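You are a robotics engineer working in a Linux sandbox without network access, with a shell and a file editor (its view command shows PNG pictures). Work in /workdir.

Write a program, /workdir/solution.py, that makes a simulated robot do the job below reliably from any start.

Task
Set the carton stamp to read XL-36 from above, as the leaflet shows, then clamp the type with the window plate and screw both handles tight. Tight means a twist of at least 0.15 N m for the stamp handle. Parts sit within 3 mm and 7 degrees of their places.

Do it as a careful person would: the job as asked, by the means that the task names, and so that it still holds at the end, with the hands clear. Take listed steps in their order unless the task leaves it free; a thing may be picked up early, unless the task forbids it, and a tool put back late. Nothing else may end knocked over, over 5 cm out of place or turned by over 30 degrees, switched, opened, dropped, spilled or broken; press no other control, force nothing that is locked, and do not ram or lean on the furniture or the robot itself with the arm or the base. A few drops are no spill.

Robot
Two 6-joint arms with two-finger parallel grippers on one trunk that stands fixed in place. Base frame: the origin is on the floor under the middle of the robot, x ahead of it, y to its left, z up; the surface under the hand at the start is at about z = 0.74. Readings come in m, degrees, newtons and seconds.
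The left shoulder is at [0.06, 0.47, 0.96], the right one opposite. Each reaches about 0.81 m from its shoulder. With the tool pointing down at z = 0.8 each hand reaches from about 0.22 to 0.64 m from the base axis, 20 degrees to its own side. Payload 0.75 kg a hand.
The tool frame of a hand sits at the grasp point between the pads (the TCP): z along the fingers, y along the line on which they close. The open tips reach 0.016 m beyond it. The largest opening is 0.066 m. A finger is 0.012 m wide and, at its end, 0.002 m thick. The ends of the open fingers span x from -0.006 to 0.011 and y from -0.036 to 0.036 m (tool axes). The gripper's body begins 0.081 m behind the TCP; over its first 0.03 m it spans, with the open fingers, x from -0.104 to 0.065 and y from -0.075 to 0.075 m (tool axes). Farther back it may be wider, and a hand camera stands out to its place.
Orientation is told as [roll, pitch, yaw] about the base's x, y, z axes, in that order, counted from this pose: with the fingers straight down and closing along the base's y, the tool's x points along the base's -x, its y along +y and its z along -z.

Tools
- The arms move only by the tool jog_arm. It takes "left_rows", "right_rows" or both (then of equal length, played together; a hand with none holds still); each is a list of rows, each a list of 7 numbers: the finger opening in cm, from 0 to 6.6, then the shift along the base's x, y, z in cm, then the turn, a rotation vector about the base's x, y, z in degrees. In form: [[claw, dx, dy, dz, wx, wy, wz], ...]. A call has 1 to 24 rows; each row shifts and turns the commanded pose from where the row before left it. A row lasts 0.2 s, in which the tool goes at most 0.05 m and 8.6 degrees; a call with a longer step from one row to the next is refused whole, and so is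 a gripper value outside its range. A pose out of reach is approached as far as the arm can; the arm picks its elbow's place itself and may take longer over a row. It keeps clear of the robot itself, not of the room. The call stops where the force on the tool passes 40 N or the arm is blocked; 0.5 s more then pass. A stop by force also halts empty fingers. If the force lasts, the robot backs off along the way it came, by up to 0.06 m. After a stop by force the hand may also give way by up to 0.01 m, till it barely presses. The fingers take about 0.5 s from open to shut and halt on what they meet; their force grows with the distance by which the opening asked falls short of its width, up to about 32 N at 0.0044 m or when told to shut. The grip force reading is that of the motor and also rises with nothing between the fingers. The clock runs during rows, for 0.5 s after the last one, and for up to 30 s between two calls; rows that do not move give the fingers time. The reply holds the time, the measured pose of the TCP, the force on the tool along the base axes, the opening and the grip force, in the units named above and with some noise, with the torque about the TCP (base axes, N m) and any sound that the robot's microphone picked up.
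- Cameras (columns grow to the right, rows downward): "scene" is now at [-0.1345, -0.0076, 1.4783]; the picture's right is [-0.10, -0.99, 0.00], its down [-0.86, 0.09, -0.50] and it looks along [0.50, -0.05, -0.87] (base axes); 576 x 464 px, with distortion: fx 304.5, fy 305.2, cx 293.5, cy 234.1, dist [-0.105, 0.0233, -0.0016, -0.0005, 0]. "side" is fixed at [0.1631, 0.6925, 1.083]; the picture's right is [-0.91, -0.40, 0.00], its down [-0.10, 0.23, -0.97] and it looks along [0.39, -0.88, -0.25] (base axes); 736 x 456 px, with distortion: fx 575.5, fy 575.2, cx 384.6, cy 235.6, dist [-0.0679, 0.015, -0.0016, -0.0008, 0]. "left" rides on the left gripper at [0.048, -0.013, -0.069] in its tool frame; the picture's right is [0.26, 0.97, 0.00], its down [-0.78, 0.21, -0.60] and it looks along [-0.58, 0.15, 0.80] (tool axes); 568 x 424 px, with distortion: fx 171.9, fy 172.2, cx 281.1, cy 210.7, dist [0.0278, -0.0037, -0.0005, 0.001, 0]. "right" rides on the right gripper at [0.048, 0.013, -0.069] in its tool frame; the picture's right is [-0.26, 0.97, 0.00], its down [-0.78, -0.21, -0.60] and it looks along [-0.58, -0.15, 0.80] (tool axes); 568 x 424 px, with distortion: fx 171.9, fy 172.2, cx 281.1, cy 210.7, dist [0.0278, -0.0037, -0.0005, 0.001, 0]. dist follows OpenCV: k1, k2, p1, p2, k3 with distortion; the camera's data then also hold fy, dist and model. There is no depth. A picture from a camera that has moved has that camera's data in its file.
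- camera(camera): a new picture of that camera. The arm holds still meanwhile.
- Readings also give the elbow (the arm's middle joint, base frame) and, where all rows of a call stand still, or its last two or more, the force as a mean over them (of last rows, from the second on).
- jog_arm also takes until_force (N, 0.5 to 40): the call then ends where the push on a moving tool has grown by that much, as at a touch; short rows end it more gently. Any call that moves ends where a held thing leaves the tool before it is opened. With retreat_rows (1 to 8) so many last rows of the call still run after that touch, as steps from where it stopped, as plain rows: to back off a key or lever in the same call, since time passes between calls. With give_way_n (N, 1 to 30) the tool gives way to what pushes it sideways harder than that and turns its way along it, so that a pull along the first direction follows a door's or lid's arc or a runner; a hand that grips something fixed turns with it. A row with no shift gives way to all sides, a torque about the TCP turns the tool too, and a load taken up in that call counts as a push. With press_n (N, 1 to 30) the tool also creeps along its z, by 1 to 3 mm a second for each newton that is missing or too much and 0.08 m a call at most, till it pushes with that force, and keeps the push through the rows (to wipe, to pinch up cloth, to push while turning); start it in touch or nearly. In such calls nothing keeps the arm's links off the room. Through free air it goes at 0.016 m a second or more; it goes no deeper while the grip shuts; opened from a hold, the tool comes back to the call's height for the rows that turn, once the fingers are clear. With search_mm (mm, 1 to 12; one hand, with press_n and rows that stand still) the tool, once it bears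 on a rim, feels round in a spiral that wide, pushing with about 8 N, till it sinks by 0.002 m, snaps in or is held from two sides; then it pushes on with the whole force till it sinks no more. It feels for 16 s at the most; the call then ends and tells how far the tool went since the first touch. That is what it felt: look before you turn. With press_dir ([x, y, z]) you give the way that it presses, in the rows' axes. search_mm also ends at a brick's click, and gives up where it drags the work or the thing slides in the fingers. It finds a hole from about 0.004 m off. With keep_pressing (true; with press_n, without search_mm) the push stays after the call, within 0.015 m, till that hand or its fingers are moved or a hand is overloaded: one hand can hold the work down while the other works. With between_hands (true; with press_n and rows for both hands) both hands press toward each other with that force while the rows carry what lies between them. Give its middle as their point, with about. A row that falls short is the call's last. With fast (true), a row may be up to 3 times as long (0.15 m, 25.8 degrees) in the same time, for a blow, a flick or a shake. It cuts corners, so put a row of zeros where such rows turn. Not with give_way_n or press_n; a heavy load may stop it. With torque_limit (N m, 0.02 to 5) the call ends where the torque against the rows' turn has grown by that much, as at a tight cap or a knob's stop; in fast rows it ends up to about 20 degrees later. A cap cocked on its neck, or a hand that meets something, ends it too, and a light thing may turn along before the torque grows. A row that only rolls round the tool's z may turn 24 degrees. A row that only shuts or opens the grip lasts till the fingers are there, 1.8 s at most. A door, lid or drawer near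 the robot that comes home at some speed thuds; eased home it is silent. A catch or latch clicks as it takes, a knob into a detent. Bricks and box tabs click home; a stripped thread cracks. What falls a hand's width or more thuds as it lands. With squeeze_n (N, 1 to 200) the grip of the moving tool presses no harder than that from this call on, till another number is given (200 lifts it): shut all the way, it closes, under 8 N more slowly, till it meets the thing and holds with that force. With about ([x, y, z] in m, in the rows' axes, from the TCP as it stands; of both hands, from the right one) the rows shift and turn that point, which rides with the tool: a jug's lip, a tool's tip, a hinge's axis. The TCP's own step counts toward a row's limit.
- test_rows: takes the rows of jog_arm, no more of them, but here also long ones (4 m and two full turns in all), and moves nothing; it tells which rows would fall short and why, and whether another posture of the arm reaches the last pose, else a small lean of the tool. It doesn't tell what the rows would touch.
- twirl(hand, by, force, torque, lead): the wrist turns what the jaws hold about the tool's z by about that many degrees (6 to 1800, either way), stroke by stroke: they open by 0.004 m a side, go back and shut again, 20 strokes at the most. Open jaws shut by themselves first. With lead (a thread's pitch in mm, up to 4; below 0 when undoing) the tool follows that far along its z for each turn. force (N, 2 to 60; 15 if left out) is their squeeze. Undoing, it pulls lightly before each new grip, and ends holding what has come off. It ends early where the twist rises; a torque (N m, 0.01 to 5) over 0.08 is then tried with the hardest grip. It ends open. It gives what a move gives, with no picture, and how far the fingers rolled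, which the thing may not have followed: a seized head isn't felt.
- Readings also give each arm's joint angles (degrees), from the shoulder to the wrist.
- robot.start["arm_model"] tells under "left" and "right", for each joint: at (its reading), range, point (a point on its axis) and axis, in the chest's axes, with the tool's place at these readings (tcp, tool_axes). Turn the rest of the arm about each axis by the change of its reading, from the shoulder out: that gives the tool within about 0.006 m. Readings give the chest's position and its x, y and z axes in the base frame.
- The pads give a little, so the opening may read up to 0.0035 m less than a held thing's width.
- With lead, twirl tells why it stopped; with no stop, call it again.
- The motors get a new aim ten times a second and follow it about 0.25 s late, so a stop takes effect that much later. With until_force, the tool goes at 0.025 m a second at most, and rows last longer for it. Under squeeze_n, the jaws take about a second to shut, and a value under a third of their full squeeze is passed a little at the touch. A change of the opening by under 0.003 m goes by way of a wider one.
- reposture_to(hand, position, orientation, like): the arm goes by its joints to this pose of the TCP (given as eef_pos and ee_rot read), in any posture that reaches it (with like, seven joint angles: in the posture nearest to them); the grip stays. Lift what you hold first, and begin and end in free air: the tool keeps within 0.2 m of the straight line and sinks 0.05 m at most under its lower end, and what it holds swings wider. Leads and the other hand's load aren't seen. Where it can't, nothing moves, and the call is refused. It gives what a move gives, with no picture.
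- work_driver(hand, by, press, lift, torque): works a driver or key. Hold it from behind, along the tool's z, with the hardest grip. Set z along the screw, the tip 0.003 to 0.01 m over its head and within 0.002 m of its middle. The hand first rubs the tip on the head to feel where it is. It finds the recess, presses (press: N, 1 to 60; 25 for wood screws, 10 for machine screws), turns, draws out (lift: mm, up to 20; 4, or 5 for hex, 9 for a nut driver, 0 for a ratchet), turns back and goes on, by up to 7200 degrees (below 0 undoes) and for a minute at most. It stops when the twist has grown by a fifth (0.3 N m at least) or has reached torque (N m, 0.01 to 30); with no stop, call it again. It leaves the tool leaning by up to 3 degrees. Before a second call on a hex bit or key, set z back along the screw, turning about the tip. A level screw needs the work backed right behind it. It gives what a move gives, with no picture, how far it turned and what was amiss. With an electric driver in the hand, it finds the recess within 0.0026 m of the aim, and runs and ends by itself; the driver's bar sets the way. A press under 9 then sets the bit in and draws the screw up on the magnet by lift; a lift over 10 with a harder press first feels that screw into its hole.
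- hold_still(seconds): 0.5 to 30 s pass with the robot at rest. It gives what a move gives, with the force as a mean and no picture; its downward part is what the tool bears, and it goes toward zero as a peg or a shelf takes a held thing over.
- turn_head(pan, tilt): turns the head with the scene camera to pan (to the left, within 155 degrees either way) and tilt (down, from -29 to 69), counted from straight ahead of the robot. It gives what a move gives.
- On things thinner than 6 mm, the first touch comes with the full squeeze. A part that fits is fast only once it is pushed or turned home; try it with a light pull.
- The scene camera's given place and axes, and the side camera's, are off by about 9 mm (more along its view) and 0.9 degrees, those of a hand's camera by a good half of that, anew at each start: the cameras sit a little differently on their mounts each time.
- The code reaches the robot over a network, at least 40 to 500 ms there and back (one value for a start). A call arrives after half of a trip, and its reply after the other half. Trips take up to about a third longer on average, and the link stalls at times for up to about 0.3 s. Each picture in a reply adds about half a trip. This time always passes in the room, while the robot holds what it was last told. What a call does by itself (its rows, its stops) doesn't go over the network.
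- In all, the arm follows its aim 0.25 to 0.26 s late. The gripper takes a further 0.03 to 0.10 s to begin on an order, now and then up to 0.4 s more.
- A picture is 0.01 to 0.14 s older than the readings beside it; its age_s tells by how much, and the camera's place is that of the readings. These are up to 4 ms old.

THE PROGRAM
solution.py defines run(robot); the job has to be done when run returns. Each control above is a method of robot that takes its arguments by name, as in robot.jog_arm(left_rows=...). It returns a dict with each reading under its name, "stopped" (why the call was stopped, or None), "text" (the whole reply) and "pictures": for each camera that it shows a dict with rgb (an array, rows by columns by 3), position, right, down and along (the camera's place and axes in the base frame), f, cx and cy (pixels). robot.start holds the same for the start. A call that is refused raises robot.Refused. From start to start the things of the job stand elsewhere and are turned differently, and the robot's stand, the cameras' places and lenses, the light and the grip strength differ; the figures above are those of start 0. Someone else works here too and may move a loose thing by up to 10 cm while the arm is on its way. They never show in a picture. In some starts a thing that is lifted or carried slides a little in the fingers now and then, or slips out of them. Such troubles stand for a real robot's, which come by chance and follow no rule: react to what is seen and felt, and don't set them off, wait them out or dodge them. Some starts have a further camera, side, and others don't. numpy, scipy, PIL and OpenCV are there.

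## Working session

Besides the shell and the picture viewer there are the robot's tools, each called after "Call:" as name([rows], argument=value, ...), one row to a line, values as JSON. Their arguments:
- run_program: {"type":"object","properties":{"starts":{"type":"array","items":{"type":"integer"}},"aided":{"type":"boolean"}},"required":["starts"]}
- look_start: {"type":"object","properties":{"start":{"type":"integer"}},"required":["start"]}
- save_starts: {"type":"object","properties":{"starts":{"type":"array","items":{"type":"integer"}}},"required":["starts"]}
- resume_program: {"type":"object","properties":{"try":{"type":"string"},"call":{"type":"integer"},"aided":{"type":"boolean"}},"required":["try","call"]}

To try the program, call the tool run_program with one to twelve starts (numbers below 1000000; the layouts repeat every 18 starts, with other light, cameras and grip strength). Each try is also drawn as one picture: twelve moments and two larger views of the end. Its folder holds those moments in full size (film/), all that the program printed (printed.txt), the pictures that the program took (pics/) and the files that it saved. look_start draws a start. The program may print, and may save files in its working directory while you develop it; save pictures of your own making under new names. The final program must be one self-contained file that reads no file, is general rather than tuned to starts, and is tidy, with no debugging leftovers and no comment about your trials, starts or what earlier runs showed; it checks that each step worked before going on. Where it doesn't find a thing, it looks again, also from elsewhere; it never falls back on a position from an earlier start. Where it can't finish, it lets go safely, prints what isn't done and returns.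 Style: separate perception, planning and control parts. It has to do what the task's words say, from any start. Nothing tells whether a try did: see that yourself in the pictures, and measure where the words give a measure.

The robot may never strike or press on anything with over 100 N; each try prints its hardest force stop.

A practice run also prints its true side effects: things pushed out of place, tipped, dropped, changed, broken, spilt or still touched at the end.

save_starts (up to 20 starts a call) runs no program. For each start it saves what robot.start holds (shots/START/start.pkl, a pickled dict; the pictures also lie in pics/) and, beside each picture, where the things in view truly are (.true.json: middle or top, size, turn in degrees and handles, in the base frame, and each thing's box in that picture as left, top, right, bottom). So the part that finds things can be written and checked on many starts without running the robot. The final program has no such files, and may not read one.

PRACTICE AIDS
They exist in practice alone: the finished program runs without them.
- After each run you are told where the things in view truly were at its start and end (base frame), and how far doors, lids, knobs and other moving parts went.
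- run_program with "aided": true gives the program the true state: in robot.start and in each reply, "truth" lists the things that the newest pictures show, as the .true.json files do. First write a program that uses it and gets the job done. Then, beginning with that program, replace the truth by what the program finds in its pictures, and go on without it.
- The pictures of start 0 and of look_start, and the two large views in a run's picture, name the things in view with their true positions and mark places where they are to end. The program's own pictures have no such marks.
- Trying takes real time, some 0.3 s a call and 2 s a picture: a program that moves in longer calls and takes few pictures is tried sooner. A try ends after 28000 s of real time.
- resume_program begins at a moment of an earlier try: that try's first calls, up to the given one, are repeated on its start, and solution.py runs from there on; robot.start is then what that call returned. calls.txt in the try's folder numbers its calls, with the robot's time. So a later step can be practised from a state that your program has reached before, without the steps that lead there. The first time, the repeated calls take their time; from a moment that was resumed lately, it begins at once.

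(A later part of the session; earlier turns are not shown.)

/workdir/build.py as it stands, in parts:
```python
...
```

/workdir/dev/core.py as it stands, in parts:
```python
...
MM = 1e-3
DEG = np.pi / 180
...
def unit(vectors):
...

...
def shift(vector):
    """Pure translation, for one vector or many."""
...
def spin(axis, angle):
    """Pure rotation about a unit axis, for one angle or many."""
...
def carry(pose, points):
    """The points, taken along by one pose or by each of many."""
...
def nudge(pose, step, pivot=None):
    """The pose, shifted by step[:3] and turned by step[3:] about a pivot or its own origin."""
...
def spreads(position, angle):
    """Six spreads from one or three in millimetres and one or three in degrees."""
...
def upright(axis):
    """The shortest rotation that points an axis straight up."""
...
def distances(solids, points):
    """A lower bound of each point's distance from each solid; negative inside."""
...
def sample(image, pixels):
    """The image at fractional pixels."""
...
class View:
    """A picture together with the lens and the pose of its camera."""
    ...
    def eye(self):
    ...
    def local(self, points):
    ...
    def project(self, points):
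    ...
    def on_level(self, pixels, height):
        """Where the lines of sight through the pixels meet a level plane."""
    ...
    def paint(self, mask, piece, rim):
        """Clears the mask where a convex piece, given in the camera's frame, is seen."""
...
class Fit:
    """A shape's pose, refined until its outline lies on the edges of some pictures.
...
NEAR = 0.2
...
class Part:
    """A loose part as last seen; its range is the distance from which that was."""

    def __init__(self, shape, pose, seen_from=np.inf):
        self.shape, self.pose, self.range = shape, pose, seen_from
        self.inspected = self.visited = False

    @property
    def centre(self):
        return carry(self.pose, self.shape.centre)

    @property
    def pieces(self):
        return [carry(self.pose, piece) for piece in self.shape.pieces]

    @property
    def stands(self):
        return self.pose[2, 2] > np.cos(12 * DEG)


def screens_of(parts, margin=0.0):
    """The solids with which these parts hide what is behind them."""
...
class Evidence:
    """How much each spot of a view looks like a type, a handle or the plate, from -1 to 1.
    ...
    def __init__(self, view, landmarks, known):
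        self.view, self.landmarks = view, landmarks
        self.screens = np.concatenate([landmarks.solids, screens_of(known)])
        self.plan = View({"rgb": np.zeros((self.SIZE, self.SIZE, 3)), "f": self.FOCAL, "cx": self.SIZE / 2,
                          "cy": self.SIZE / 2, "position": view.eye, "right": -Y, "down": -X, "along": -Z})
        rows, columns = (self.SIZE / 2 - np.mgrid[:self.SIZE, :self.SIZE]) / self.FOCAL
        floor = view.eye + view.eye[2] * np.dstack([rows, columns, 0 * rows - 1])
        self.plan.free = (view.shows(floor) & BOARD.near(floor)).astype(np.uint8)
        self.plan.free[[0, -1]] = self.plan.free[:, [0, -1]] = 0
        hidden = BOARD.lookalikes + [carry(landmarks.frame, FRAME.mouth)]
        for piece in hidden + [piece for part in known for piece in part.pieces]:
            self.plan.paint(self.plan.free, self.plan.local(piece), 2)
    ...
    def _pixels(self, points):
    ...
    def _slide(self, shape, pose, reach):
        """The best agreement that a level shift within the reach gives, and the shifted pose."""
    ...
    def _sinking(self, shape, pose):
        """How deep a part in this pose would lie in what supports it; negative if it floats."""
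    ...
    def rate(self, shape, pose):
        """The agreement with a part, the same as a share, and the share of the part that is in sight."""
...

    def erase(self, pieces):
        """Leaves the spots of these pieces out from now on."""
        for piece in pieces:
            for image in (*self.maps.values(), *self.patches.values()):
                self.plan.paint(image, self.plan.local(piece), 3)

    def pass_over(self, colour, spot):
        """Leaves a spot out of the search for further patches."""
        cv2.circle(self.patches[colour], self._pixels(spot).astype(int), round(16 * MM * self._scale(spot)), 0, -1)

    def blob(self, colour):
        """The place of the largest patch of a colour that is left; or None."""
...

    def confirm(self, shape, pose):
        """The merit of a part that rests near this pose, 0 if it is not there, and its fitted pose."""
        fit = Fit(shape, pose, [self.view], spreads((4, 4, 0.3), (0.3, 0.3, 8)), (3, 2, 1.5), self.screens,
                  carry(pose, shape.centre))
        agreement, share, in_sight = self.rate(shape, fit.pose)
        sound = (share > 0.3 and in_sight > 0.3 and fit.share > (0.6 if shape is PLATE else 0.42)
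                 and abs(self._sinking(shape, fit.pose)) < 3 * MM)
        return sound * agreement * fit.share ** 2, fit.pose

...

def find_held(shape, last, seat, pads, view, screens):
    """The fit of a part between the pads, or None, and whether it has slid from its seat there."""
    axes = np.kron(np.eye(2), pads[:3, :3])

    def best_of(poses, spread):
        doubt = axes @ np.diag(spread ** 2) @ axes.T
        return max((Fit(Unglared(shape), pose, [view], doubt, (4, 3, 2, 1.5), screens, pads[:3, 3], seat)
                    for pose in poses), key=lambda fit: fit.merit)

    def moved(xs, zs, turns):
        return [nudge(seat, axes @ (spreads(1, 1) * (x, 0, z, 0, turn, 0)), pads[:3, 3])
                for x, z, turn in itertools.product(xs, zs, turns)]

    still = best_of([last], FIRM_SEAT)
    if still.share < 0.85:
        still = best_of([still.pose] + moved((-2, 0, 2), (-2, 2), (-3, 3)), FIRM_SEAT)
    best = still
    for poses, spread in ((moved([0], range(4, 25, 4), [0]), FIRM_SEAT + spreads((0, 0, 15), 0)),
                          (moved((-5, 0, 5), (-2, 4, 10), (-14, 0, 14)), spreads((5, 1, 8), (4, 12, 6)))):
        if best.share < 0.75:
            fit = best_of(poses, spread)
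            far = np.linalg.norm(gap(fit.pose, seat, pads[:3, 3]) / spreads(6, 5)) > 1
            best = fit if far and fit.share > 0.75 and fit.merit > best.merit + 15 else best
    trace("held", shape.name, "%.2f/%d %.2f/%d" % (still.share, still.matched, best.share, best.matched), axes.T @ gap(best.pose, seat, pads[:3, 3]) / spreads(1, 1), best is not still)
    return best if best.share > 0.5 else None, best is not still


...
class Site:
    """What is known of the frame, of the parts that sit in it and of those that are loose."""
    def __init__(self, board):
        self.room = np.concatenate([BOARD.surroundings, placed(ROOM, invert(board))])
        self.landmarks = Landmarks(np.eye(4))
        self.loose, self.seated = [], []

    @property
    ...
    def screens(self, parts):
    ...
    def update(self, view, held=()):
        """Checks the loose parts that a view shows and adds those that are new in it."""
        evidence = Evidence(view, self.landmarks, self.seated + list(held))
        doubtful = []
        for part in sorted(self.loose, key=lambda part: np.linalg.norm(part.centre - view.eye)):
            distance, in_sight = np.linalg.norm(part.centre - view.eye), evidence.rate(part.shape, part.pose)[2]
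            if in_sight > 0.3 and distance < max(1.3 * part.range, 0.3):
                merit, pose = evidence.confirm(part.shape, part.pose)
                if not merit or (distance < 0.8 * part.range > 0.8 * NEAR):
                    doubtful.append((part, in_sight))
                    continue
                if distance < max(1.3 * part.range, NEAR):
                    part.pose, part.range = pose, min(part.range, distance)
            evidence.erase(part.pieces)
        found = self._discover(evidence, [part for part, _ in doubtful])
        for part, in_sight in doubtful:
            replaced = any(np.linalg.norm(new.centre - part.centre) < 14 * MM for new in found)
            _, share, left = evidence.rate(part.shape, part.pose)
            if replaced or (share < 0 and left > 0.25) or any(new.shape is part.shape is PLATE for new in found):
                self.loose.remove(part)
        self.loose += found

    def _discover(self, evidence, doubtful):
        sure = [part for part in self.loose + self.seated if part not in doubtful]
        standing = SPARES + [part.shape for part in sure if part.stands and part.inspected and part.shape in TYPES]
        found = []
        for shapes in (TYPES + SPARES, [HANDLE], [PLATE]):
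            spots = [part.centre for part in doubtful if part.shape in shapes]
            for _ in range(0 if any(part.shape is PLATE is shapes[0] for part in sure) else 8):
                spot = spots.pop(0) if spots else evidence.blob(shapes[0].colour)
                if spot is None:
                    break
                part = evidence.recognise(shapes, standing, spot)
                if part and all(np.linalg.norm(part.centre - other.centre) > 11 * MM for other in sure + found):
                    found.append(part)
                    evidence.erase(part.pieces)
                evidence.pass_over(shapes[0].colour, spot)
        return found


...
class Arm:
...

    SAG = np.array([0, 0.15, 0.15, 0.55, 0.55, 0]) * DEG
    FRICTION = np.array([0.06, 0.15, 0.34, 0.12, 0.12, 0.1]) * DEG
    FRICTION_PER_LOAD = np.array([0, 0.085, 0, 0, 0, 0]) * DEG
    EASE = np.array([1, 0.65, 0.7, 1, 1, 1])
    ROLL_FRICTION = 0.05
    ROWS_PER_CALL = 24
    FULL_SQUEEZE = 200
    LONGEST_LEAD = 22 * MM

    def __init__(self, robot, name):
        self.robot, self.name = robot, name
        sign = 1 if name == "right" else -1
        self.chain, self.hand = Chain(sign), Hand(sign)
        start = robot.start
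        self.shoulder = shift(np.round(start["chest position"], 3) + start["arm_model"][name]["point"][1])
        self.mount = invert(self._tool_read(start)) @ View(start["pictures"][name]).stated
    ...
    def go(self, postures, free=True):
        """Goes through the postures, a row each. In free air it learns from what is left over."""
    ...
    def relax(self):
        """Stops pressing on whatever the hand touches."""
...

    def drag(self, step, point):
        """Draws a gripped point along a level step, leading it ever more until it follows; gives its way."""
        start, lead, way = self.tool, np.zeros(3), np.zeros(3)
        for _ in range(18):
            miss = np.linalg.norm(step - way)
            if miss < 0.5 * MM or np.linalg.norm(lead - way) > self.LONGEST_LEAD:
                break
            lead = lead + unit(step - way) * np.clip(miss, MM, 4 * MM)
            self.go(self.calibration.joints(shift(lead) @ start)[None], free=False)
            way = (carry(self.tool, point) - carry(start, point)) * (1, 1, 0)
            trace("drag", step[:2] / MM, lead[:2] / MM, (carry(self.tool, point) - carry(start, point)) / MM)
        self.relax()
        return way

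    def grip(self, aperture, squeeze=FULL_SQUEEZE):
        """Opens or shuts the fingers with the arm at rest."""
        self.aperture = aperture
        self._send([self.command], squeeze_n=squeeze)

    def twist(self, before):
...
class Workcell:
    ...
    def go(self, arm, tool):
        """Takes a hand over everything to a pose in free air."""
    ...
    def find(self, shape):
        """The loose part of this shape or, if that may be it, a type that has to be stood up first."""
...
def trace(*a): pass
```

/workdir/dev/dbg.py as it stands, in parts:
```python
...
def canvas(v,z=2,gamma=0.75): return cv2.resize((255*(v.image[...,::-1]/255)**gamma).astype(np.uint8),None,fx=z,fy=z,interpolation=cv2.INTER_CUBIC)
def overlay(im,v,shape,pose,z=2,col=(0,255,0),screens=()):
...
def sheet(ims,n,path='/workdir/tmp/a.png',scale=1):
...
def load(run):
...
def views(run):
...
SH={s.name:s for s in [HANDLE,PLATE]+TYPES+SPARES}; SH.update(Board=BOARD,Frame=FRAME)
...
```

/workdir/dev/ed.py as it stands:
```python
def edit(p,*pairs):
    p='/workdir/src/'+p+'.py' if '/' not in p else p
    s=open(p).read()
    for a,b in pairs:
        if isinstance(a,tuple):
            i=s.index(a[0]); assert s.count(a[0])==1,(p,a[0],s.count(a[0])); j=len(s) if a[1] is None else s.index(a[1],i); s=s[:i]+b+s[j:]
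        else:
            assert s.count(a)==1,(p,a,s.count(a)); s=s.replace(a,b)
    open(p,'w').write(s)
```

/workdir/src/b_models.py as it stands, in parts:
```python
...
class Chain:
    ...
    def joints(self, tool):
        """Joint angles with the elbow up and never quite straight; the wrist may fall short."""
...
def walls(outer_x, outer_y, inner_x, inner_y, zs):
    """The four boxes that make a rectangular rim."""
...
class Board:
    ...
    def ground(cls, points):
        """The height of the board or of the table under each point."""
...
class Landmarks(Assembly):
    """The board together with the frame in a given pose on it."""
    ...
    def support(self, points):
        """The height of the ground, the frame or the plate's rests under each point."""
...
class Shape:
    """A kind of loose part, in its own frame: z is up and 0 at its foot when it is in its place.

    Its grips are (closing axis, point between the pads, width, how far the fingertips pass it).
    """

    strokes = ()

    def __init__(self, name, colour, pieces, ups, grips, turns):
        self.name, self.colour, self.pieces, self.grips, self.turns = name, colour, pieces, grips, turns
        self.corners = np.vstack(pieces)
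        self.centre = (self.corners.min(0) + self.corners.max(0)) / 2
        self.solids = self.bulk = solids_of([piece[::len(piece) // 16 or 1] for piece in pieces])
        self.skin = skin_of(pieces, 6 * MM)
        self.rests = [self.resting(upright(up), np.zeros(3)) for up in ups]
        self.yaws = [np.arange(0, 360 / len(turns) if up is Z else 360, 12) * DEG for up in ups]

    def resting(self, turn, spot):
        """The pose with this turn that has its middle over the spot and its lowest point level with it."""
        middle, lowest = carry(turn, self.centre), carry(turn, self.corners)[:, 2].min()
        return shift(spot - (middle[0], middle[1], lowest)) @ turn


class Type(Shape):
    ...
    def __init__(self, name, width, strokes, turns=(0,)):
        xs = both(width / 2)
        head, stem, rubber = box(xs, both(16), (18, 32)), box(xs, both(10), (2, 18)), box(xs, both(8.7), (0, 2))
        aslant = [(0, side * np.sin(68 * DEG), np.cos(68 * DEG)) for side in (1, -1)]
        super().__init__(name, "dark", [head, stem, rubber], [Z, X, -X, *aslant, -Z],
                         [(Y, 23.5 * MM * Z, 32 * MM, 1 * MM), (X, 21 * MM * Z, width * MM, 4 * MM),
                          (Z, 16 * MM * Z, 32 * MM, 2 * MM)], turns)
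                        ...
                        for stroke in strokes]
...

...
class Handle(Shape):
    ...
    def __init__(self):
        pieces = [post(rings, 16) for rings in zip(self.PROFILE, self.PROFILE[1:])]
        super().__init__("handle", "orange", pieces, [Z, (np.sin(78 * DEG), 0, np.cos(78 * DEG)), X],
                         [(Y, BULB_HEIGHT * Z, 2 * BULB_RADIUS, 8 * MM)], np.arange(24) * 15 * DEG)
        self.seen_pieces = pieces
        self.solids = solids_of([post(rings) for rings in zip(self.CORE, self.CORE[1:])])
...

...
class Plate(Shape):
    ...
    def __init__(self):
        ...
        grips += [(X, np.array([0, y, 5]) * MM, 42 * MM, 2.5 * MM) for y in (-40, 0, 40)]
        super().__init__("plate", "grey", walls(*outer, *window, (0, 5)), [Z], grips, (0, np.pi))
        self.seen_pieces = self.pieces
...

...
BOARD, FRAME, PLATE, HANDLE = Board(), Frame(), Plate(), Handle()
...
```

```bash
cd /workdir && cat tmp/t2.py; python tmp/t2.py 029_start193 | cut -c1-170 | tail -48; python tmp/w3.py 029 | cut -c1-220
```

```text
import sys,glob; sys.path.insert(0,'/workdir/dev')
from dbg import *
run=sys.argv[1]; st,log=load(run+'/'); log=[l for l in log if 'refused' not in l[2]]; y0=round(float(sys.argv[2]),2) if len(sys.argv)>2 else [t for t in st['truth'] if t['name']=='stamp board'][0]['centre'][1]
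on=False
for line in open(f'/workdir/runs/{run}/trace.txt'):
    l=line.split()
    if len(l)<3: continue
    if l[2]=='step':
        on=on or 'screwing' in l or 'setting' in l and 'stamp' in l; 
        if on: print('\n',l[5],l[-1],end=': '); down=l[-1]=='down'
    if not on: continue
    if l[2]=='turn' and not down: print(l[7],end=' ')
    if l[2]=='look':
        T=log[int(l[0])-1][2].get('truth') or []; H=sorted([t for t in T if t['name']=='stamp handle'],key=lambda t:-t['centre'][1]); F=[t for t in T if t['name']=='stamp frame']
        if F: print('['+' '.join('%.0f'%((t['yaw']-F[0]['yaw'])%360) for t in H)+' F%.0f,%.0f,%.0f]'%((F[0]['centre'][0]-.52)*1e3,(F[0]['centre'][1]-y0)*1e3,F[0]['yaw']+90),end=' ')
    if l[2] in('off','drag','mishap'): print('\n  ',*l[2:],end=' ')
print()
   drag [ 2.3 -4.9] [ 1.7 -3.6] [ 1.5 -0.4 -0.4] 
   drag [ 2.3 -4.9] [ 2.4 -7.6] [ 6. 0.1 -1.1] 
   drag [ 2.3 -4.9] [ -0. -10.8] [ 7.4 -0.3 -1.3] 
   drag [ 2.3 -4.9] [ -3. -13.4] [ 7.9 -0. -1.6] 
   drag [ 2.3 -4.9] [ -6. -16.1] [ 7.8 -0.2 -1.6] 
   drag [ 2.3 -4.9] [ -9.1 -18.7] [ 7.8 -0.1 -1.4] [289 318 F1,5,-1] 
   off [ 1. -4.6] [-2.3 -4.6] [289 318 F1,5,-1] 
   drag [-2.5 -4.9] [-1.8 -3.6] [ 0.4 -0.5 -0. ] 
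   drag [-2.5 -4.9] [-4.1 -6.9] [ 3.5 -0.4 -0.5] 
   drag [-2.5 -4.9] [-7.3 -9.3] [ 3.9 -0.4 -0. ] 
   drag [-2.5 -4.9] [-10.5 -11.6] [ 3.7 -0.3 1.2] 
   drag [-2.5 -4.9] [-13.8 -13.9] [ 3.4 -0.4 2.4] 
   drag [-2.5 -4.9] [-17. -16.3] [ 0. -0.7 5.7] [289 318 F1,5,-1] 
   off [ 1.2 -5. ] [-1.7 -4.9] [289 318 F1,5,-1] 
   drag [-1.7 -4.9] [-1.3 -3.8] [ 0.3 -0.1 -0.1] 
   drag [-1.7 -4.9] [-2.8 -7.5] [ 0.6 -0.1 -0.2] 
   drag [-1.7 -4.9] [ -4.5 -11.1] [ 0.8 -0.2 -0.3] 
   drag [-1.7 -4.9] [ -6.4 -14.7] [ 2. -0.5 -0.9] 
   drag [-1.7 -4.9] [ -8.9 -17.7] [ 4. -0.8 -1.6] 
   drag [-1.7 -4.9] [-12.2 -20.1] [ 4.4 -0.8 -1.5] [289 318 F2,4,-2] 
   off [ 0.9 -4.5] [-3.2 -4.5] [289 318 F2,4,-2] 
   drag [-3.4 -4.7] [-2.4 -3.2] [ 0.2 -0.1 -0.1] 
   drag [-3.4 -4.7] [-4.8 -6.4] [ 1.4 -0.3 -0.3] 
   drag [-3.4 -4.7] [-7.8 -9.1] [ 1.3 -0. -0.3] 
   drag [-3.4 -4.7] [-10.6 -11.9] [ 1. -0.2 -0.2] 
   drag [-3.4 -4.7] [-13.4 -14.8] [ 0.3 -0.3 -0.3] 
   drag [-3.4 -4.7] [-16. -17.8] [ 0.7 -0.5 -0.7] [289 319 F1,4,-2] 
   off [ 1. -4.6] [-3. -4.5] [289 319 F1,4,-2] 
   drag [-3.1 -4.8] [-2.2 -3.3] [ 0.1 -0.1 -0. ] 
   drag [-3.1 -4.8] [-4.5 -6.6] [ 0.3 -0.2 -0. ] 
   drag [-3.1 -4.8] [-6.9 -9.8] [ 0.5 -0.4 -0.1] 
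   drag [-3.1 -4.8] [ -9.5 -12.9] [ 0.4 -0.7 -0.3] 
   drag [-3.1 -4.8] [-12.1 -15.9] [ 1.1 -0.4 -1.2] 
   drag [-3.1 -4.8] [-14.9 -18.8] [ 1.5 -0.5 -1.2] [289 319 F2,4,-2] 
   off [ 0.8 -4.4] [-3.2 -4.3] [289 319 F2,4,-2] 
   drag [-3.2 -4.3] [-2.4 -3.2] [ 0.4 -0.3 -0.2] 
   drag [-3.2 -4.3] [-5.1 -6.2] [ 0.5 -0.1 -0.2] 
   drag [-3.2 -4.3] [-7.7 -9.2] [ 0.5 -0.3 -0.3] 
   drag [-3.2 -4.3] [-10.4 -12.1] [ 0.6 -0.3 -0.2] 
   drag [-3.2 -4.3] [-13.2 -15. ] [ 0.5 -0.4 -0.2] 
   drag [-3.2 -4.3] [-15.9 -17.9] [ 1.1 -0.6 -0.4] [289 318 F2,4,-2] 
   off [ 0.8 -4.5] [-4.4 -4.4] [289 318 F2,4,-2] 
   drag [-4.4 -4.4] [-2.9 -2.8] [-0.1 0. 0.1] 
   drag [-4.4 -4.4] [-5.7 -5.6] [-0.3 0.1 0.2] 
   drag [-4.4 -4.4] [-8.4 -8.6] [-0.3 -0.1 0.2] 
   drag [-4.4 -4.4] [-11.2 -11.4] [-0.3 -0.2 0.2] 
   drag [-4.4 -4.4] [-14. -14.2] [ 0. -0.1 -0.1] 
   drag [-4.4 -4.4] [-16.9 -17. ] [ 0.3 -0.3 -0.6] 
193 laywp:0,0,0 fitlh:0,0,0 scrld:0,0,0 scrrd:0,1,0 scrrs:0,1,0 scrls:0,1,0 scrlt:-1,2,0 scrrt:-2,5,0 setss:-1,5,0 end 2,4,-2
194 laywp:0,0,0 fitlh:0,0,0 scrld:0,0,0 scrrd:1,0,0 scrrs:1,0,0 scrls:1,1,-1 scrlt:1,2,-1 scrrt:1,2,-1 setss:0,2,-2 end 2,0,-1
195 laywp:0,0,0 fitlh:0,0,0 scrld:0,0,0 scrrd:1,0,0 scrrs:1,0,0 scrls:1,1,0 scrlt:1,1,0 scrrt:1,1,0 setss:1,1,0 end 1,1,0
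196 laywp:0,0,0 fitlh:0,0,0 scrld:0,0,0 scrrd:1,0,0 scrrs:0,0,-1 scrls:0,0,-1 scrlt:0,1,0 scrrt:0,1,0 setss:0,1,0 end 0,1,0
197 laywp:0,0,0 fitlh:0,0,0 scrld:0,1,0 scrrd:-1,2,1 scrrs:-2,1,-1 scrls:-3,1,-1 scrlt:-3,1,-1 scrrt:-3,1,-1 setss:-3,1,-1 end -2,0,-1
198 laywp:0,0,0 fitlh:0,0,0 scrld:0,0,0 scrrd:0,0,1 scrrs:1,1,1 scrls:1,1,1 scrlt:1,1,1 scrrt:1,2,1 setss:1,2,1 end 1,0,1
200 laywp:0,0,0 fitlh:0,0,0 scrld:0,0,0 scrrd:1,2,0 scrrs:2,2,0 scrls:1,2,-1 scrlt:1,2,-1 scrrt:1,2,-1 setss:1,2,-1 end 1,1,0
201 laywp:0,0,0 fitlh:0,0,0 scrld:0,0,0 scrrd:0,1,-1 scrrs:1,1,0 scrls:1,1,-1 scrlt:-2,2,0 scrrt:-2,2,0 setss:-3,2,0 end 0,0,0
205 laywp:0,0,0 end 0,0,0
206 laywp:0,0,0 end 0,0,0
207 laywp:0,0,0 fitlh:0,0,0 scrld:0,0,0 scrrd:-1,0,0 scrrs:0,1,0 scrls:-1,0,-1 scrlt:0,0,-1 scrrt:0,0,-1 setss:0,0,-1 end 1,0,0
208 laywp:0,0,0 fitlh:0,0,0 scrld:0,0,0 scrrd:1,0,0 scrrs:1,0,0 scrls:0,0,0 scrlt:1,0,-1 scrrt:1,0,-1 setss:1,0,-2 end 2,0,0
```

```bash
cd /workdir && ls runs/024*/ runs/029_start193 | grep -v state_ | head -30; ls runs/024*/film | head -20; cat start0/pics/000_scene.json | head -c 600; ls start0 start0/pics
```

```text
runs/024_start2/:
calls.txt
film
film.png
log.pkl
pics
printed.txt
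solution.py
trace.txt
views.pkl

runs/029_start193:
calls.txt
film
film.png
log.pkl
pics
printed.txt
solution.py
trace.txt
views.pkl
00_852s.png
01_899s.png
02_947s.png
03_947s.png
04_1002s.png
05_1059s.png
06_1116s.png
07_1175s.png
08_1237s.png
09_1237s.png
10_1302s.png
11_1309s.png
{"position": [-0.1345, -0.0076, 1.4783], "right": [-0.1043, -0.9945, 0.0], "down": [-0.8624, 0.0905, -0.4981], "along": [0.4954, -0.052, -0.8671], "f": 304.5, "cx": 293.5, "cy": 234.1, "fy": 305.2, "dist": [-0.105, 0.0233, -0.0016, -0.0005, 0], "model": "radial", "age_s": 0.041}start0:
pics

start0/pics:
000_left.json
000_left.png
000_right.json
000_right.png
000_scene.json
000_scene.png
000_side.json
000_side.png
```

View /workdir/runs/024_start2/film.png

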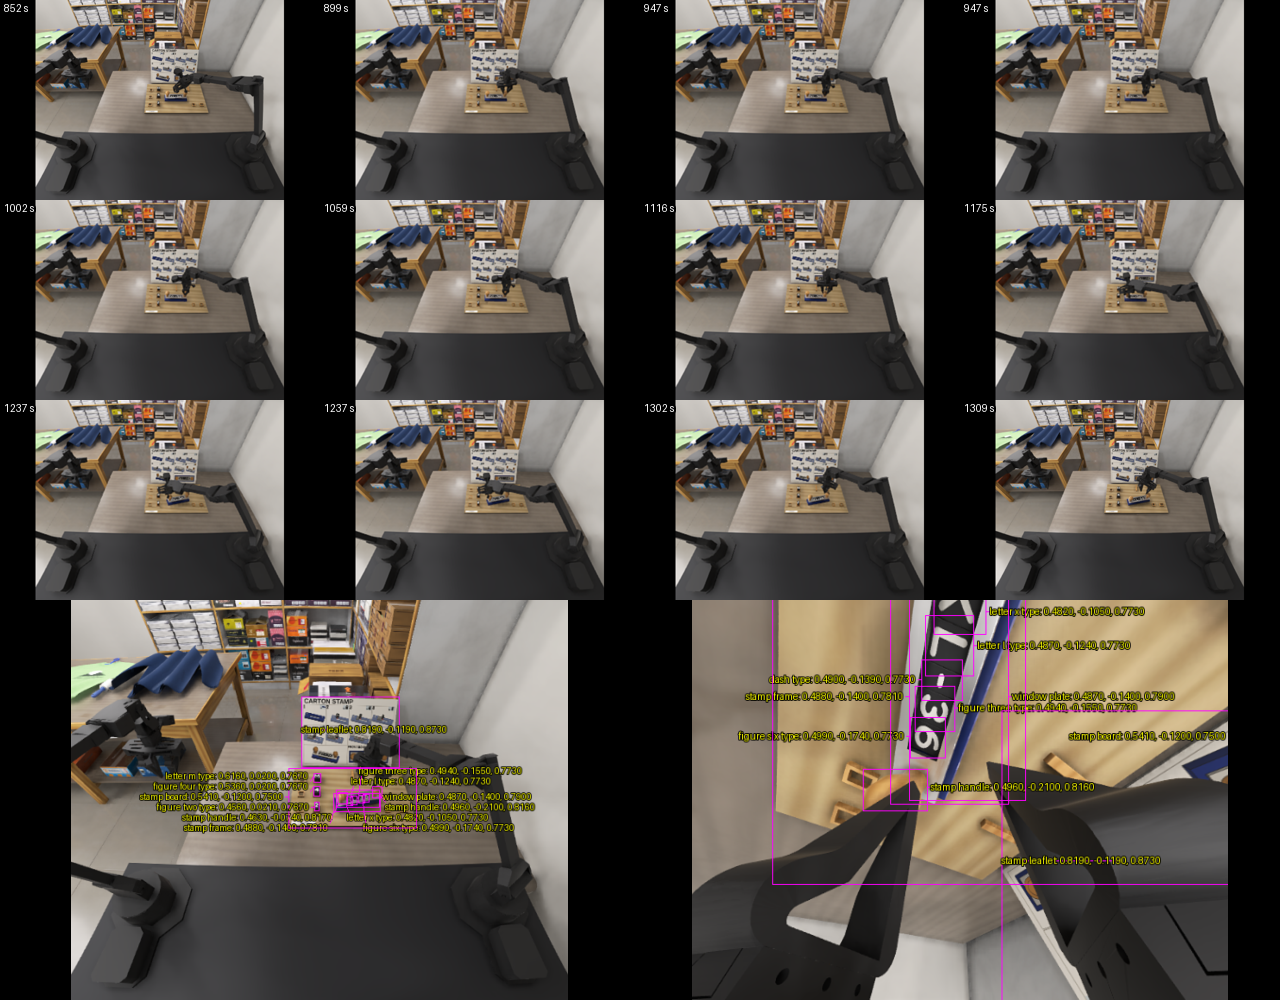

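```bash
cd /workdir && cat > tmp/g1.py <<'EOF'
import sys,glob; sys.path.insert(0,'/workdir/dev')
from dbg import *
np.set_printoptions(precision=1)
run=sys.argv[1]; st,log=load(run+'/'); log=[l for l in log if 'refused' not in l[2]]; k=0; last=None
for line in open(f'/workdir/runs/{run}/trace.txt'):
    l=line.split()
    if len(l)>2 and l[2]=='off': k+=1; print(*l)
    if len(l)>2 and l[2]=='drag' and str(k) in sys.argv[2]:
        n=int(l[0]); a,kw,r=log[n-1]; h='left' if 'left_rows' in kw else 'right'
        if last!=n-1: r0=log[n-2][2]; q0=np.delete(r0[h+'_joint angles'],2); print(' ',h,'q',q0,'F0',np.array(r0[h+'_ft_force']))
        last=n; print('  ',*l[3:],'F',np.array(r[h+'_ft_force']),'dq',np.delete(r[h+'_joint angles'],2)-q0)
EOF
python tmp/g1.py 029_start193 17 | cut -c1-170; grep -n "step setting the stamp" runs/029_start193/trace.txt runs/029_start197/trace.txt; grep "step screw" runs/029_start193/trace.txt
```

```text
639 1328 off [ 1.8 -4.9] [ 2.3 -4.9]
  left q [ 54.3  58.6  44.8 -34.5  58.7  64.2] F0 [ 3.4 -7.1  3.9]
   [ 2.3 -4.9] [ 1.7 -3.6] [ 1.5 -0.4 -0.4] F [-15.9  21.3   1.5] dq [-0.1  1.5 -3.1  0.8  2.3 -1.1]
   [ 2.3 -4.9] [ 2.4 -7.6] [ 6. 0.1 -1.1] F [-15.6  22.9   0.3] dq [-0.4  2.7 -5.2  0.7  3.2 -1.7]
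   [ 2.3 -4.9] [ -0. -10.8] [ 7.4 -0.3 -1.3] F [-17.7  24.1   1.5] dq [-0.4  3.3 -6.3  0.7  3.8 -1.6]
   [ 2.3 -4.9] [ -3. -13.4] [ 7.9 -0. -1.6] F [ 11.2 -13.6  -2.8] dq [-0.4  3.1 -5.8  0.4  3.3 -0.8]
   [ 2.3 -4.9] [ -6. -16.1] [ 7.8 -0.2 -1.6] F [-12.   23.7  -0.3] dq [-0.3  3.8 -7.2  0.6  4.5 -1. ]
   [ 2.3 -4.9] [ -9.1 -18.7] [ 7.8 -0.1 -1.4] F [ 13.6 -13.4  -4. ] dq [-0.4  3.4 -6.5  0.5  3.9 -0.8]
662 1371 off [ 1. -4.6] [-2.3 -4.6]
681 1404 off [ 1.2 -5. ] [-1.7 -4.9]
697 1432 off [ 0.9 -4.5] [-3.2 -4.5]
714 1463 off [ 1. -4.6] [-3. -4.5]
730 1491 off [ 0.8 -4.4] [-3.2 -4.3]
747 1521 off [ 0.8 -4.5] [-4.4 -4.4]
  left q [ 53.6  59.   44.4 -33.9  57.3  61. ] F0 [-5.   7.6 -0.8]
   [-4.4 -4.4] [-2.9 -2.8] [-0.1 0. 0.1] F [-10.1  16.1  -0.5] dq [ 0.1  0.2 -0.5  0.   0.5  0.1]
   [-4.4 -4.4] [-5.7 -5.6] [-0.3 0.1 0.2] F [-6.4 11.5 -1.7] dq [ 0.1  0.2 -0.5 -0.1  0.6  0.4]
   [-4.4 -4.4] [-8.4 -8.6] [-0.3 -0.1 0.2] F [1.  1.1 1.8] dq [ 0.2  0.7 -1.5 -0.2  1.5  0.7]
   [-4.4 -4.4] [-11.2 -11.4] [-0.3 -0.2 0.2] F [ 3.6 -1.7  2. ] dq [ 0.3  0.8 -1.5 -0.2  1.5  1. ]
   [-4.4 -4.4] [-14. -14.2] [ 0. -0.1 -0.1] F [ 5.6 -3.4  0.8] dq [ 0.2  0.9 -1.8 -0.2  1.7  1.2]
   [-4.4 -4.4] [-16.9 -17. ] [ 0.3 -0.3 -0.6] F [-2.9  8.2  1.8] dq [ 0.3  1.7 -3.4 -0.1  3.   1.1]
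runs/029_start193/trace.txt:435: 636  1324 step setting the stamp back where it stood
runs/029_start197/trace.txt:368: 570  1206 step setting the stamp back where it stood
 276   534 step screwing the left handle down
 421   852 step screwing the right handle down
 484  1048 step screwing the right handle snug
 509  1098 step screwing the left handle snug
 537  1150 step screwing the left handle tight
 620  1292 step screwing the right handle tight
```

```bash
cd /workdir && cat > tmp/e.py <<'EOF'
import sys; sys.path.insert(0,'/workdir/dev')
from ed import edit
edit('g_control',("LONGEST_LEAD = 22 * MM","LONGEST_LEAD = 40 * MM"),
(('    def drag(self','    def grip(self'),'''    def drag(self, step, point):
        """Eases the weight off a gripped point and draws it along a level step; gives the way that it went.

        The command leads the hand ever more until it follows.
        """
        start, lead, way, lift = self.tool, np.zeros(3), np.zeros(3), 2.5 * MM * Z
        for goal, slack in ((lift, (4, 4, 1)), (lift + step, (0.6, 0.6, 1.5)), (step, (1.5, 1.5, 0.8))):
            for _ in range(14):
                miss = (goal - way) * (abs(goal - way) > np.array(slack) * MM)
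                if not miss.any() or np.linalg.norm(lead + miss - way) > self.LONGEST_LEAD:
                    break
                lead = lead + unit(miss) * np.clip(np.linalg.norm(miss), MM, 4 * MM)
                self.go(self.calibration.joints(shift(lead) @ start)[None], free=False)
                way = carry(self.tool, point) - carry(start, point)
                trace("drag", goal / MM, lead / MM, way / MM)
        self.relax()
        return way * (1, 1, 0)

'''))
edit('b_models',
('''    Its grips are (closing axis, point between the pads, width, how far the fingertips pass it).
''','''    Its ups are the directions that may point up when it rests on level ground, its leanings those when
    it does not. Its grips are (closing axis, point between the pads, width, how far the fingertips pass it).
'''),
("def __init__(self, name, colour, pieces, ups, grips, turns):","def __init__(self, name, colour, pieces, ups, leanings, grips, turns):"),
("        self.yaws = [np.arange","        self.leanings = [upright(up) @ shift(-self.centre) for up in leanings]\n        self.yaws = [np.arange"),
('''        super().__init__(name, "dark", [head, stem, rubber], [Z, X, -X, *aslant, -Z],
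''','''        leanings = [way for way in itertools.product(range(-2, 3), repeat=3) if np.abs(way).max() == 2]
        super().__init__(name, "dark", [head, stem, rubber], [Z, X, -X, *aslant, -Z], leanings,
'''),
('''[Z, (np.sin(78 * DEG), 0, np.cos(78 * DEG)), X],
''','''[Z, (np.sin(78 * DEG), 0, np.cos(78 * DEG)), X],
                         spin(Y, np.arange(0, 181, 15) * DEG)[:, :3, 2],
'''),
('''        super().__init__("plate", "grey", walls(*outer, *window, (0, 5)), [Z], grips, (0, np.pi))''',
'''        leanings = [(np.sin(roll), pitch, np.cos(roll)) for roll in np.arange(0, 85, 14) * DEG for pitch in (-0.2, 0, 0.2)]
        super().__init__("plate", "grey", walls(*outer, *window, (0, 5)), [Z], leanings, grips, (0, np.pi))'''))
edit('d_parts',
('''    """A loose part as last seen; its range is the distance from which that was."""

    def __init__(self, shape, pose, seen_from=np.inf):
        self.shape, self.pose, self.range = shape, pose, seen_from
''','''    """A loose part as last seen; its range is the distance from which that was.

    It is askew if it leans on another thing or lies on top of one.
    """

    def __init__(self, shape, pose, seen_from=np.inf, askew=False):
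        self.shape, self.pose, self.range, self.askew = shape, pose, seen_from, askew
'''),
("        return self.pose[2, 2] > np.cos(12 * DEG)","        return self.pose[2, 2] > np.cos(12 * DEG) and not self.askew"),
("        self.plan = View({","        self.props = self.screens[1:]\n        self.plan = View({"),
(("    def erase(self","    def pass_over"),'''    def erase(self, part):
        """Leaves the spots of a part out from now on; others may lean on it."""
        self.props = np.concatenate([self.props, screens_of([part])])
        for piece in part.pieces:
            for image in (*self.maps.values(), *self.patches.values()):
                self.plan.paint(image, self.plan.local(piece), 3)

'''),
(("    def confirm(self","def find_held"),'''    def _propped(self, shape, pose):
        """Whether a part in this pose would touch another thing and lie neither in it nor in the ground."""
        points = carry(pose, shape.skin)
        return abs(distances(self.props, points).min()) < 4 * MM and (points[:, 2] - BOARD.ground(points)).min() > -4 * MM

    def confirm(self, shape, pose, askew):
        """The part that rests near this pose, or None, and its merit."""
        spread = spreads(5, 8) if askew else spreads((4, 4, 0.3), (0.3, 0.3, 8))
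        fit = Fit(shape, pose, [self.view], spread, (4, 3, 2, 1.5) if askew else (3, 2, 1.5), self.screens,
                  carry(pose, shape.centre))
        agreement, share, in_sight = self.rate(shape, fit.pose)
        borne = self._propped(shape, fit.pose) if askew else abs(self._sinking(shape, fit.pose)) < 3 * MM
        if not (share > 0.3 and in_sight > 0.3 and fit.share > (0.6 if shape is PLATE or askew else 0.42) and borne):
            return None, 0
        distance = np.linalg.norm(self.view.eye - carry(fit.pose, shape.centre))
        return Part(shape, fit.pose, distance, askew), agreement * fit.share ** 2

    def _resting(self, shapes, standing, spot, reach):
        """The likeliest (shape, pose) pairs for a part that rests level on a spot."""
        guesses = []
        for level in np.unique(self.landmarks.support(spot + np.mgrid[-4:5, -4:5, 0:1].reshape(3, -1).T * reach / 4)):
            foot = self.plan.on_level(self._pixels(spot), level + 0.012)[0] - 0.012 * Z
            for shape in shapes:
                for rest, yaws in zip(shape.rests[:1 if shape in standing else None], shape.yaws):
                    agreement, pose = max((self._slide(shape, shift(foot) @ spin(Z, yaw) @ rest, reach)
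                                           for yaw in yaws), key=lambda guess: guess[0])
                    if self._sinking(shape, pose) > -3 * MM:
                        guesses.append((agreement, shape, pose))
        most = max([guess[0] for guess in guesses], default=0)
        return [(shape, pose) for agreement, shape, pose in guesses if agreement > 0.4 * most > 0]

    def _leaning(self, shapes, spot, reach):
        """The likeliest (shape, pose) pairs for a part that may be turned in any way on a spot."""
        middle = shift(self.plan.on_level(self._pixels(spot), 22 * MM)[0])
        guesses = [self._slide(shape, middle @ spin(Z, yaw) @ leaning, reach) + (shape,) for shape in shapes
                   for leaning in shape.leanings for yaw in np.arange(0, 360, 15) * DEG]
        for agreement, pose, shape in sorted(guesses, key=lambda guess: -guess[0])[:30]:
            ways = np.r_[[np.r_[unit(self.view.eye - spot) * MM, 0 * Z]], np.eye(6)[3:] * DEG]
            for size, way in itertools.product((8, -8, 8, -8, 4, -4, 2, -2), ways):
                trial = self._slide(shape, nudge(pose, size * way, carry(pose, shape.centre)), 4 * MM)
                agreement, pose = trial if trial[0] > agreement else (agreement, pose)
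            yield shape, pose

    def recognise(self, shapes, standing, spot, upset):
        """The part that explains a patch best, or None.

        The standing shapes are not tried lying; the others are tried askew too if things have been upset.
        """
        reach = 80 * MM if PLATE in shapes else 16 * MM
        finds = [self.confirm(shape, pose, False) for shape, pose in self._resting(shapes, standing, spot, reach)]
        part, merit = max(finds, key=lambda find: find[1], default=(None, 0))
        if upset and np.linalg.norm(self.view.eye - spot) < 1.3 * NEAR and distances(self.props, spot).min() < 35 * MM:
            finds = [self.confirm(shape, pose, True)
                     for shape, pose in self._leaning([shape for shape in shapes if shape not in standing], spot, reach)]
            part, _ = max([(part, 1.4 * merit)] + finds, key=lambda find: find[1])
        return part


'''),
("        self.loose, self.seated = [], []\n","        self.loose, self.seated, self.upset = [], [], False\n"),
('''                merit, pose = evidence.confirm(part.shape, part.pose)
                if not merit or''','''                seen, _ = evidence.confirm(part.shape, part.pose, part.askew)
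                if not seen or'''),
("part.pose, part.range = pose, min(part.range, distance)\n            evidence.erase(part.pieces)","part.pose, part.range = seen.pose, min(part.range, distance)\n            evidence.erase(part)"),
("evidence.recognise(shapes, standing, spot)\n","evidence.recognise(shapes, standing, spot, self.upset)\n"),
("                    evidence.erase(part.pieces)","                    evidence.erase(part)"))
EOF
python tmp/e.py && python build.py && cat > tmp/k1.py <<'EOF'
import sys,glob; sys.path.insert(0,'/workdir/dev')
from dbg import *
np.set_printoptions(precision=1)
def site_of(v,O):
    d=v.d; s=Site(shift(O)); s.landmarks=Landmarks(d['frame']); s.seated=[Part(SH[a],p) for a,p in d['seated']]; s.loose=[Part(SH[a],p,g) for a,p,g in d['loose']]
    for p in s.seated+s.loose: p.inspected=True
    return s
if __name__=='__main__':
    r=sys.argv[1]; st,V=views(r+'/'); y0=[t for t in st['truth'] if t['name']=='stamp board'][0]['centre'][1]; O=np.array([.52,y0,.751]); ims=[]
    for i in map(int,sys.argv[2:]):
        v=V[i]; s=site_of(v,O); s.upset=True; old=list(s.loose); t0=time.time(); s.update(v); im=canvas(v,1.1)
        for p in s.loose:
            if p not in old:
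                T=min(v.truth,key=lambda t:np.linalg.norm(t['centre']-O-p.centre))
                print(i,'%.0fs'%(time.time()-t0),p.shape.name,p.askew,p.centre/MM,'tilt %.0f'%np.degrees(np.arccos(p.pose[2,2])),'|',T['name'],(T['centre']-O)/MM,T.get('tilt')); overlay(im,v,p.shape,p.pose,1.1,(0,0,255))
        ims.append(im)
    sheet(ims,3)
EOF
python tmp/k1.py 029_start205 43 44 45 46 47 49
```

```text
46 0s handle False [-266.7 -259.5    4.5] tilt 78 | stamp handle [-266. -259.    4.] 78
```

View /workdir/tmp/a.png

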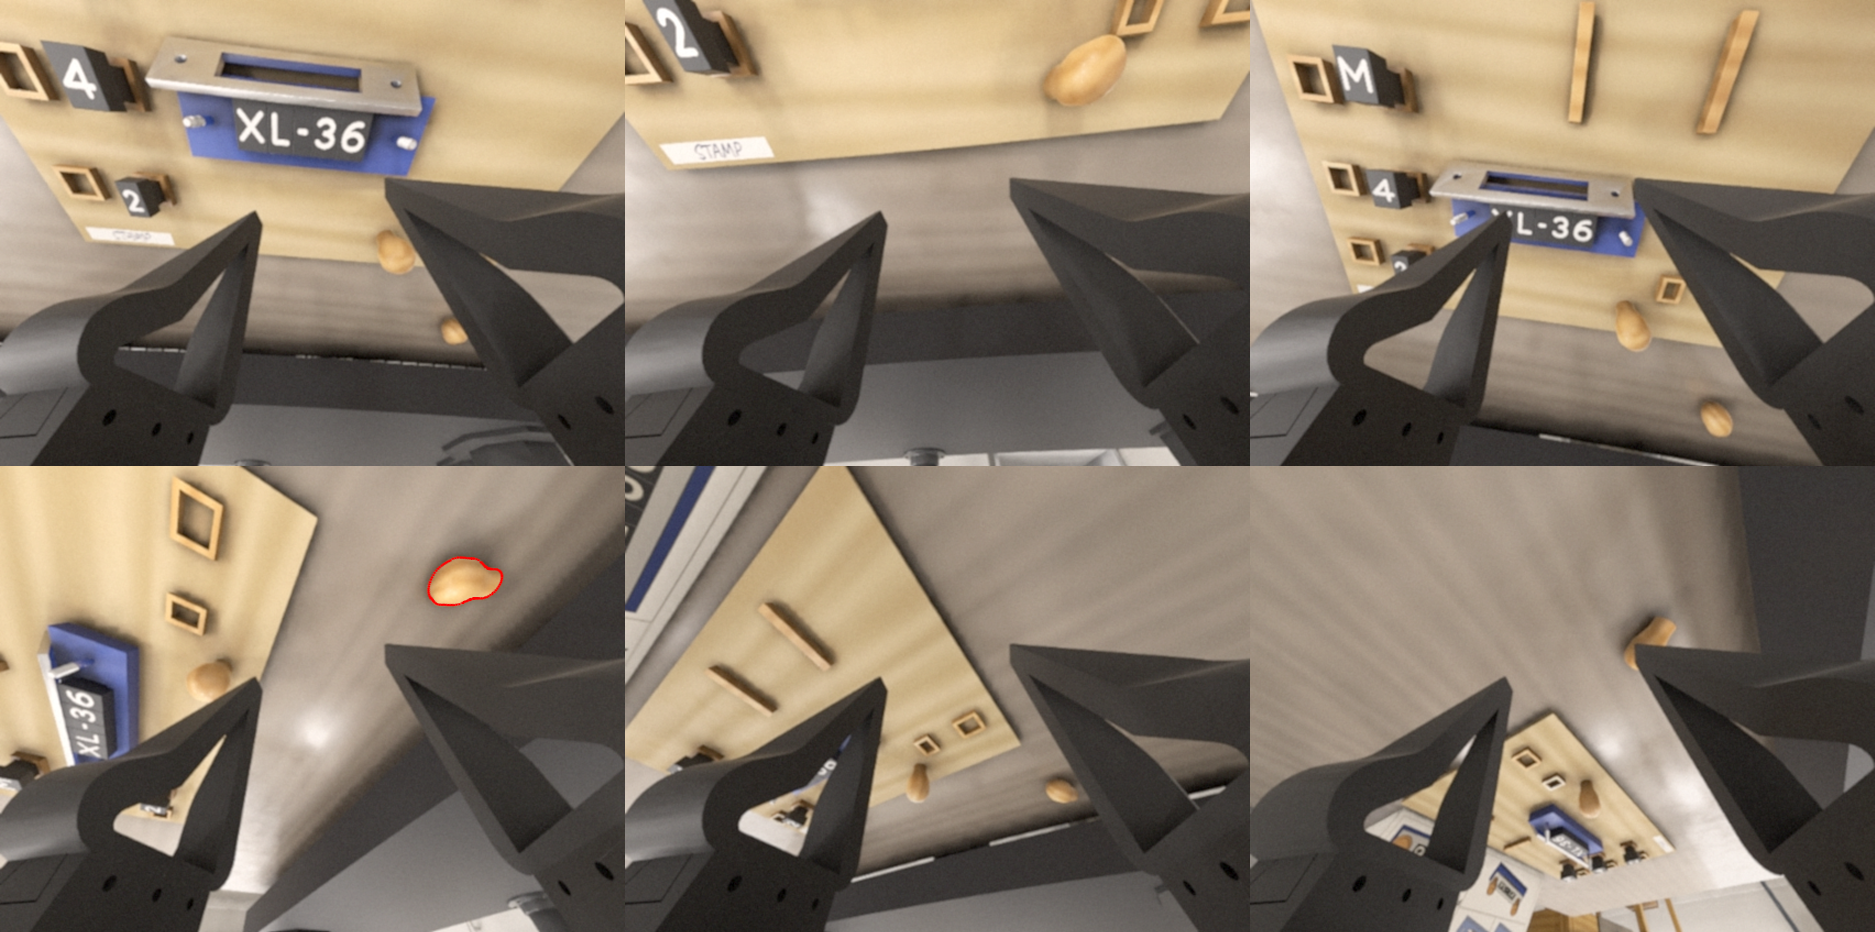

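```bash
cd /workdir && cat > tmp/k2.py <<'EOF'
import sys,glob; sys.path.insert(0,'/workdir/dev'); sys.path.insert(0,'/workdir/tmp')
from dbg import *
from k1 import site_of
r=sys.argv[1]; col=sys.argv[2]; st,V=views(r+'/'); y0=[t for t in st['truth'] if t['name']=='stamp board'][0]['centre'][1]; O=np.array([.52,y0,.751]); ims=[]
for i in map(int,sys.argv[3:]):
    v=V[i]; s=site_of(v,O); e=Evidence(v,s.landmarks,s.seated); m=e.maps[col][170:470,120:520]
    ims.append(cv2.resize(np.dstack([(127*m+127).astype(np.uint8)]*3),None,fx=1.5,fy=1.5)); print(e.blob(col))
    for p in ([.031,.075,.02],[.031,-.05,.02],[.041,0,.005],[.022,0,.034],[.06,0,0],[.07,.07,0]):
        c=np.log(sample(v.image,v.project(np.array([p])))[0]+3); print(p,'light %.2f b-r %.2f g-b %.2f r-g %.2f'%(c.mean(),c[2]-c[0],c[1]-c[2],c[0]-c[1]))
sheet(ims,3)
EOF
python tmp/k2.py 029_start205 grey 43 45 41
```

```text
[-0.1  0.2  0. ]
[0.031, 0.075, 0.02] light 5.01 b-r -0.43 g-b 0.26 r-g 0.17
[0.031, -0.05, 0.02] light 4.90 b-r -0.31 g-b 0.18 r-g 0.13
[0.041, 0, 0.005] light 5.00 b-r -0.33 g-b 0.18 r-g 0.15
[0.022, 0, 0.034] light 5.10 b-r -0.21 g-b 0.11 r-g 0.10
[0.06, 0, 0] light 5.09 b-r -0.55 g-b 0.37 r-g 0.17
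[0.07, 0.07, 0] light 5.17 b-r -0.50 g-b 0.34 r-g 0.16
[-0.3 -0.3  0. ]
[0.031, 0.075, 0.02] light 4.98 b-r -0.35 g-b 0.20 r-g 0.15
[0.031, -0.05, 0.02] light 4.87 b-r -0.28 g-b 0.14 r-g 0.14
[0.041, 0, 0.005] light 4.95 b-r -0.34 g-b 0.19 r-g 0.15
[0.022, 0, 0.034] light 5.21 b-r -0.14 g-b 0.07 r-g 0.06
[0.06, 0, 0] light 5.04 b-r -0.54 g-b 0.36 r-g 0.18
[0.07, 0.07, 0] light 5.07 b-r -0.53 g-b 0.36 r-g 0.17
[ 0.1 -0.1  0. ]
[0.031, 0.075, 0.02] light 4.98 b-r 0.47 g-b -0.40 r-g -0.07
[0.031, -0.05, 0.02] light 4.19 b-r 0.59 g-b -0.55 r-g -0.05
[0.041, 0, 0.005] light 4.91 b-r -0.50 g-b 0.31 r-g 0.19
[0.022, 0, 0.034] light 3.61 b-r 0.13 g-b -0.16 r-g 0.03
[0.06, 0, 0] light 5.10 b-r -0.51 g-b 0.34 r-g 0.17
[0.07, 0.07, 0] light 5.13 b-r -0.44 g-b 0.30 r-g 0.14
```

View /workdir/tmp/a.png

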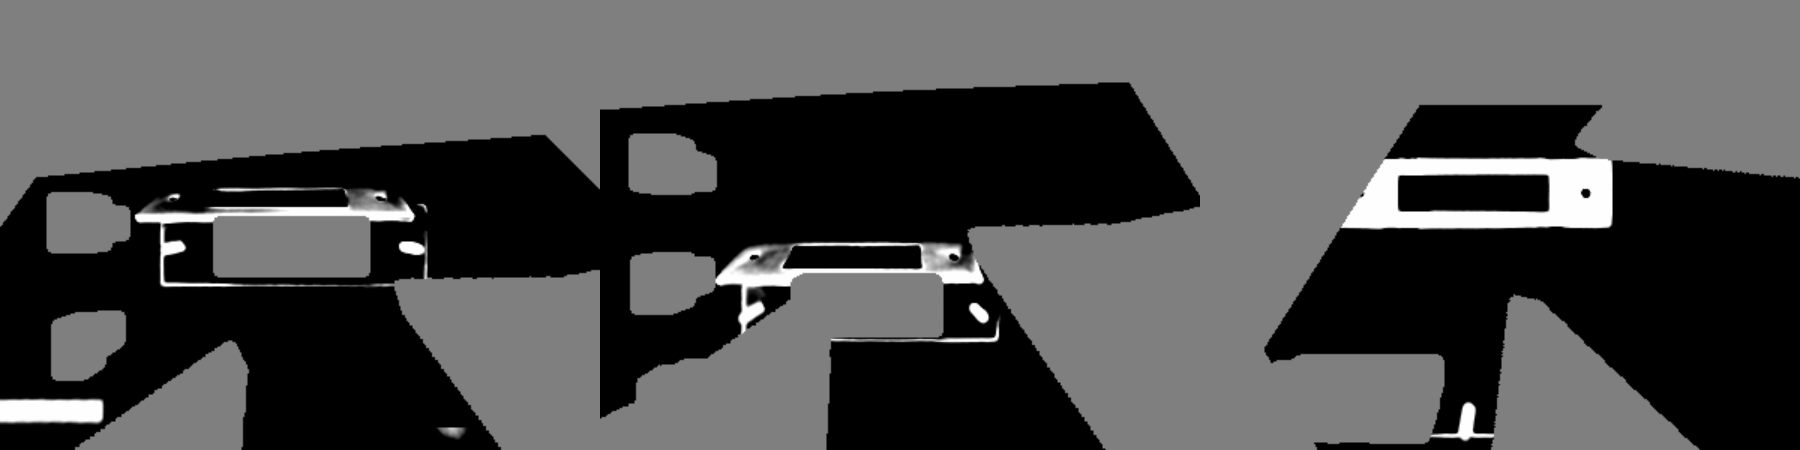

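```bash
cd /workdir && cat > tmp/e.py <<'EOF'
import sys; sys.path.insert(0,'/workdir/dev')
from ed import edit
edit('d_parts',("np.where(on_board, blue - red - 0.2, light - 0.25) / 0.08, (light + 0.35) / 0.1,","np.where(on_board, blue - red - 0.11, light - 0.25) / 0.06, (light + 0.5) / 0.1,"))
EOF
python tmp/e.py && python build.py && python tmp/k1.py 029_start205 43 45 46 50 51 52 53 54 55
```

```text
45 5s plate True [30.2 11.5 18.9] tilt 54 | window plate [30. 11. 18.] 52
46 0s handle False [-266.7 -259.5    4.5] tilt 78 | stamp handle [-266. -259.    4.] 78
54 19s plate True [34.   9.4 26.2] tilt 29 | window plate [30. 11. 18.] 52
```

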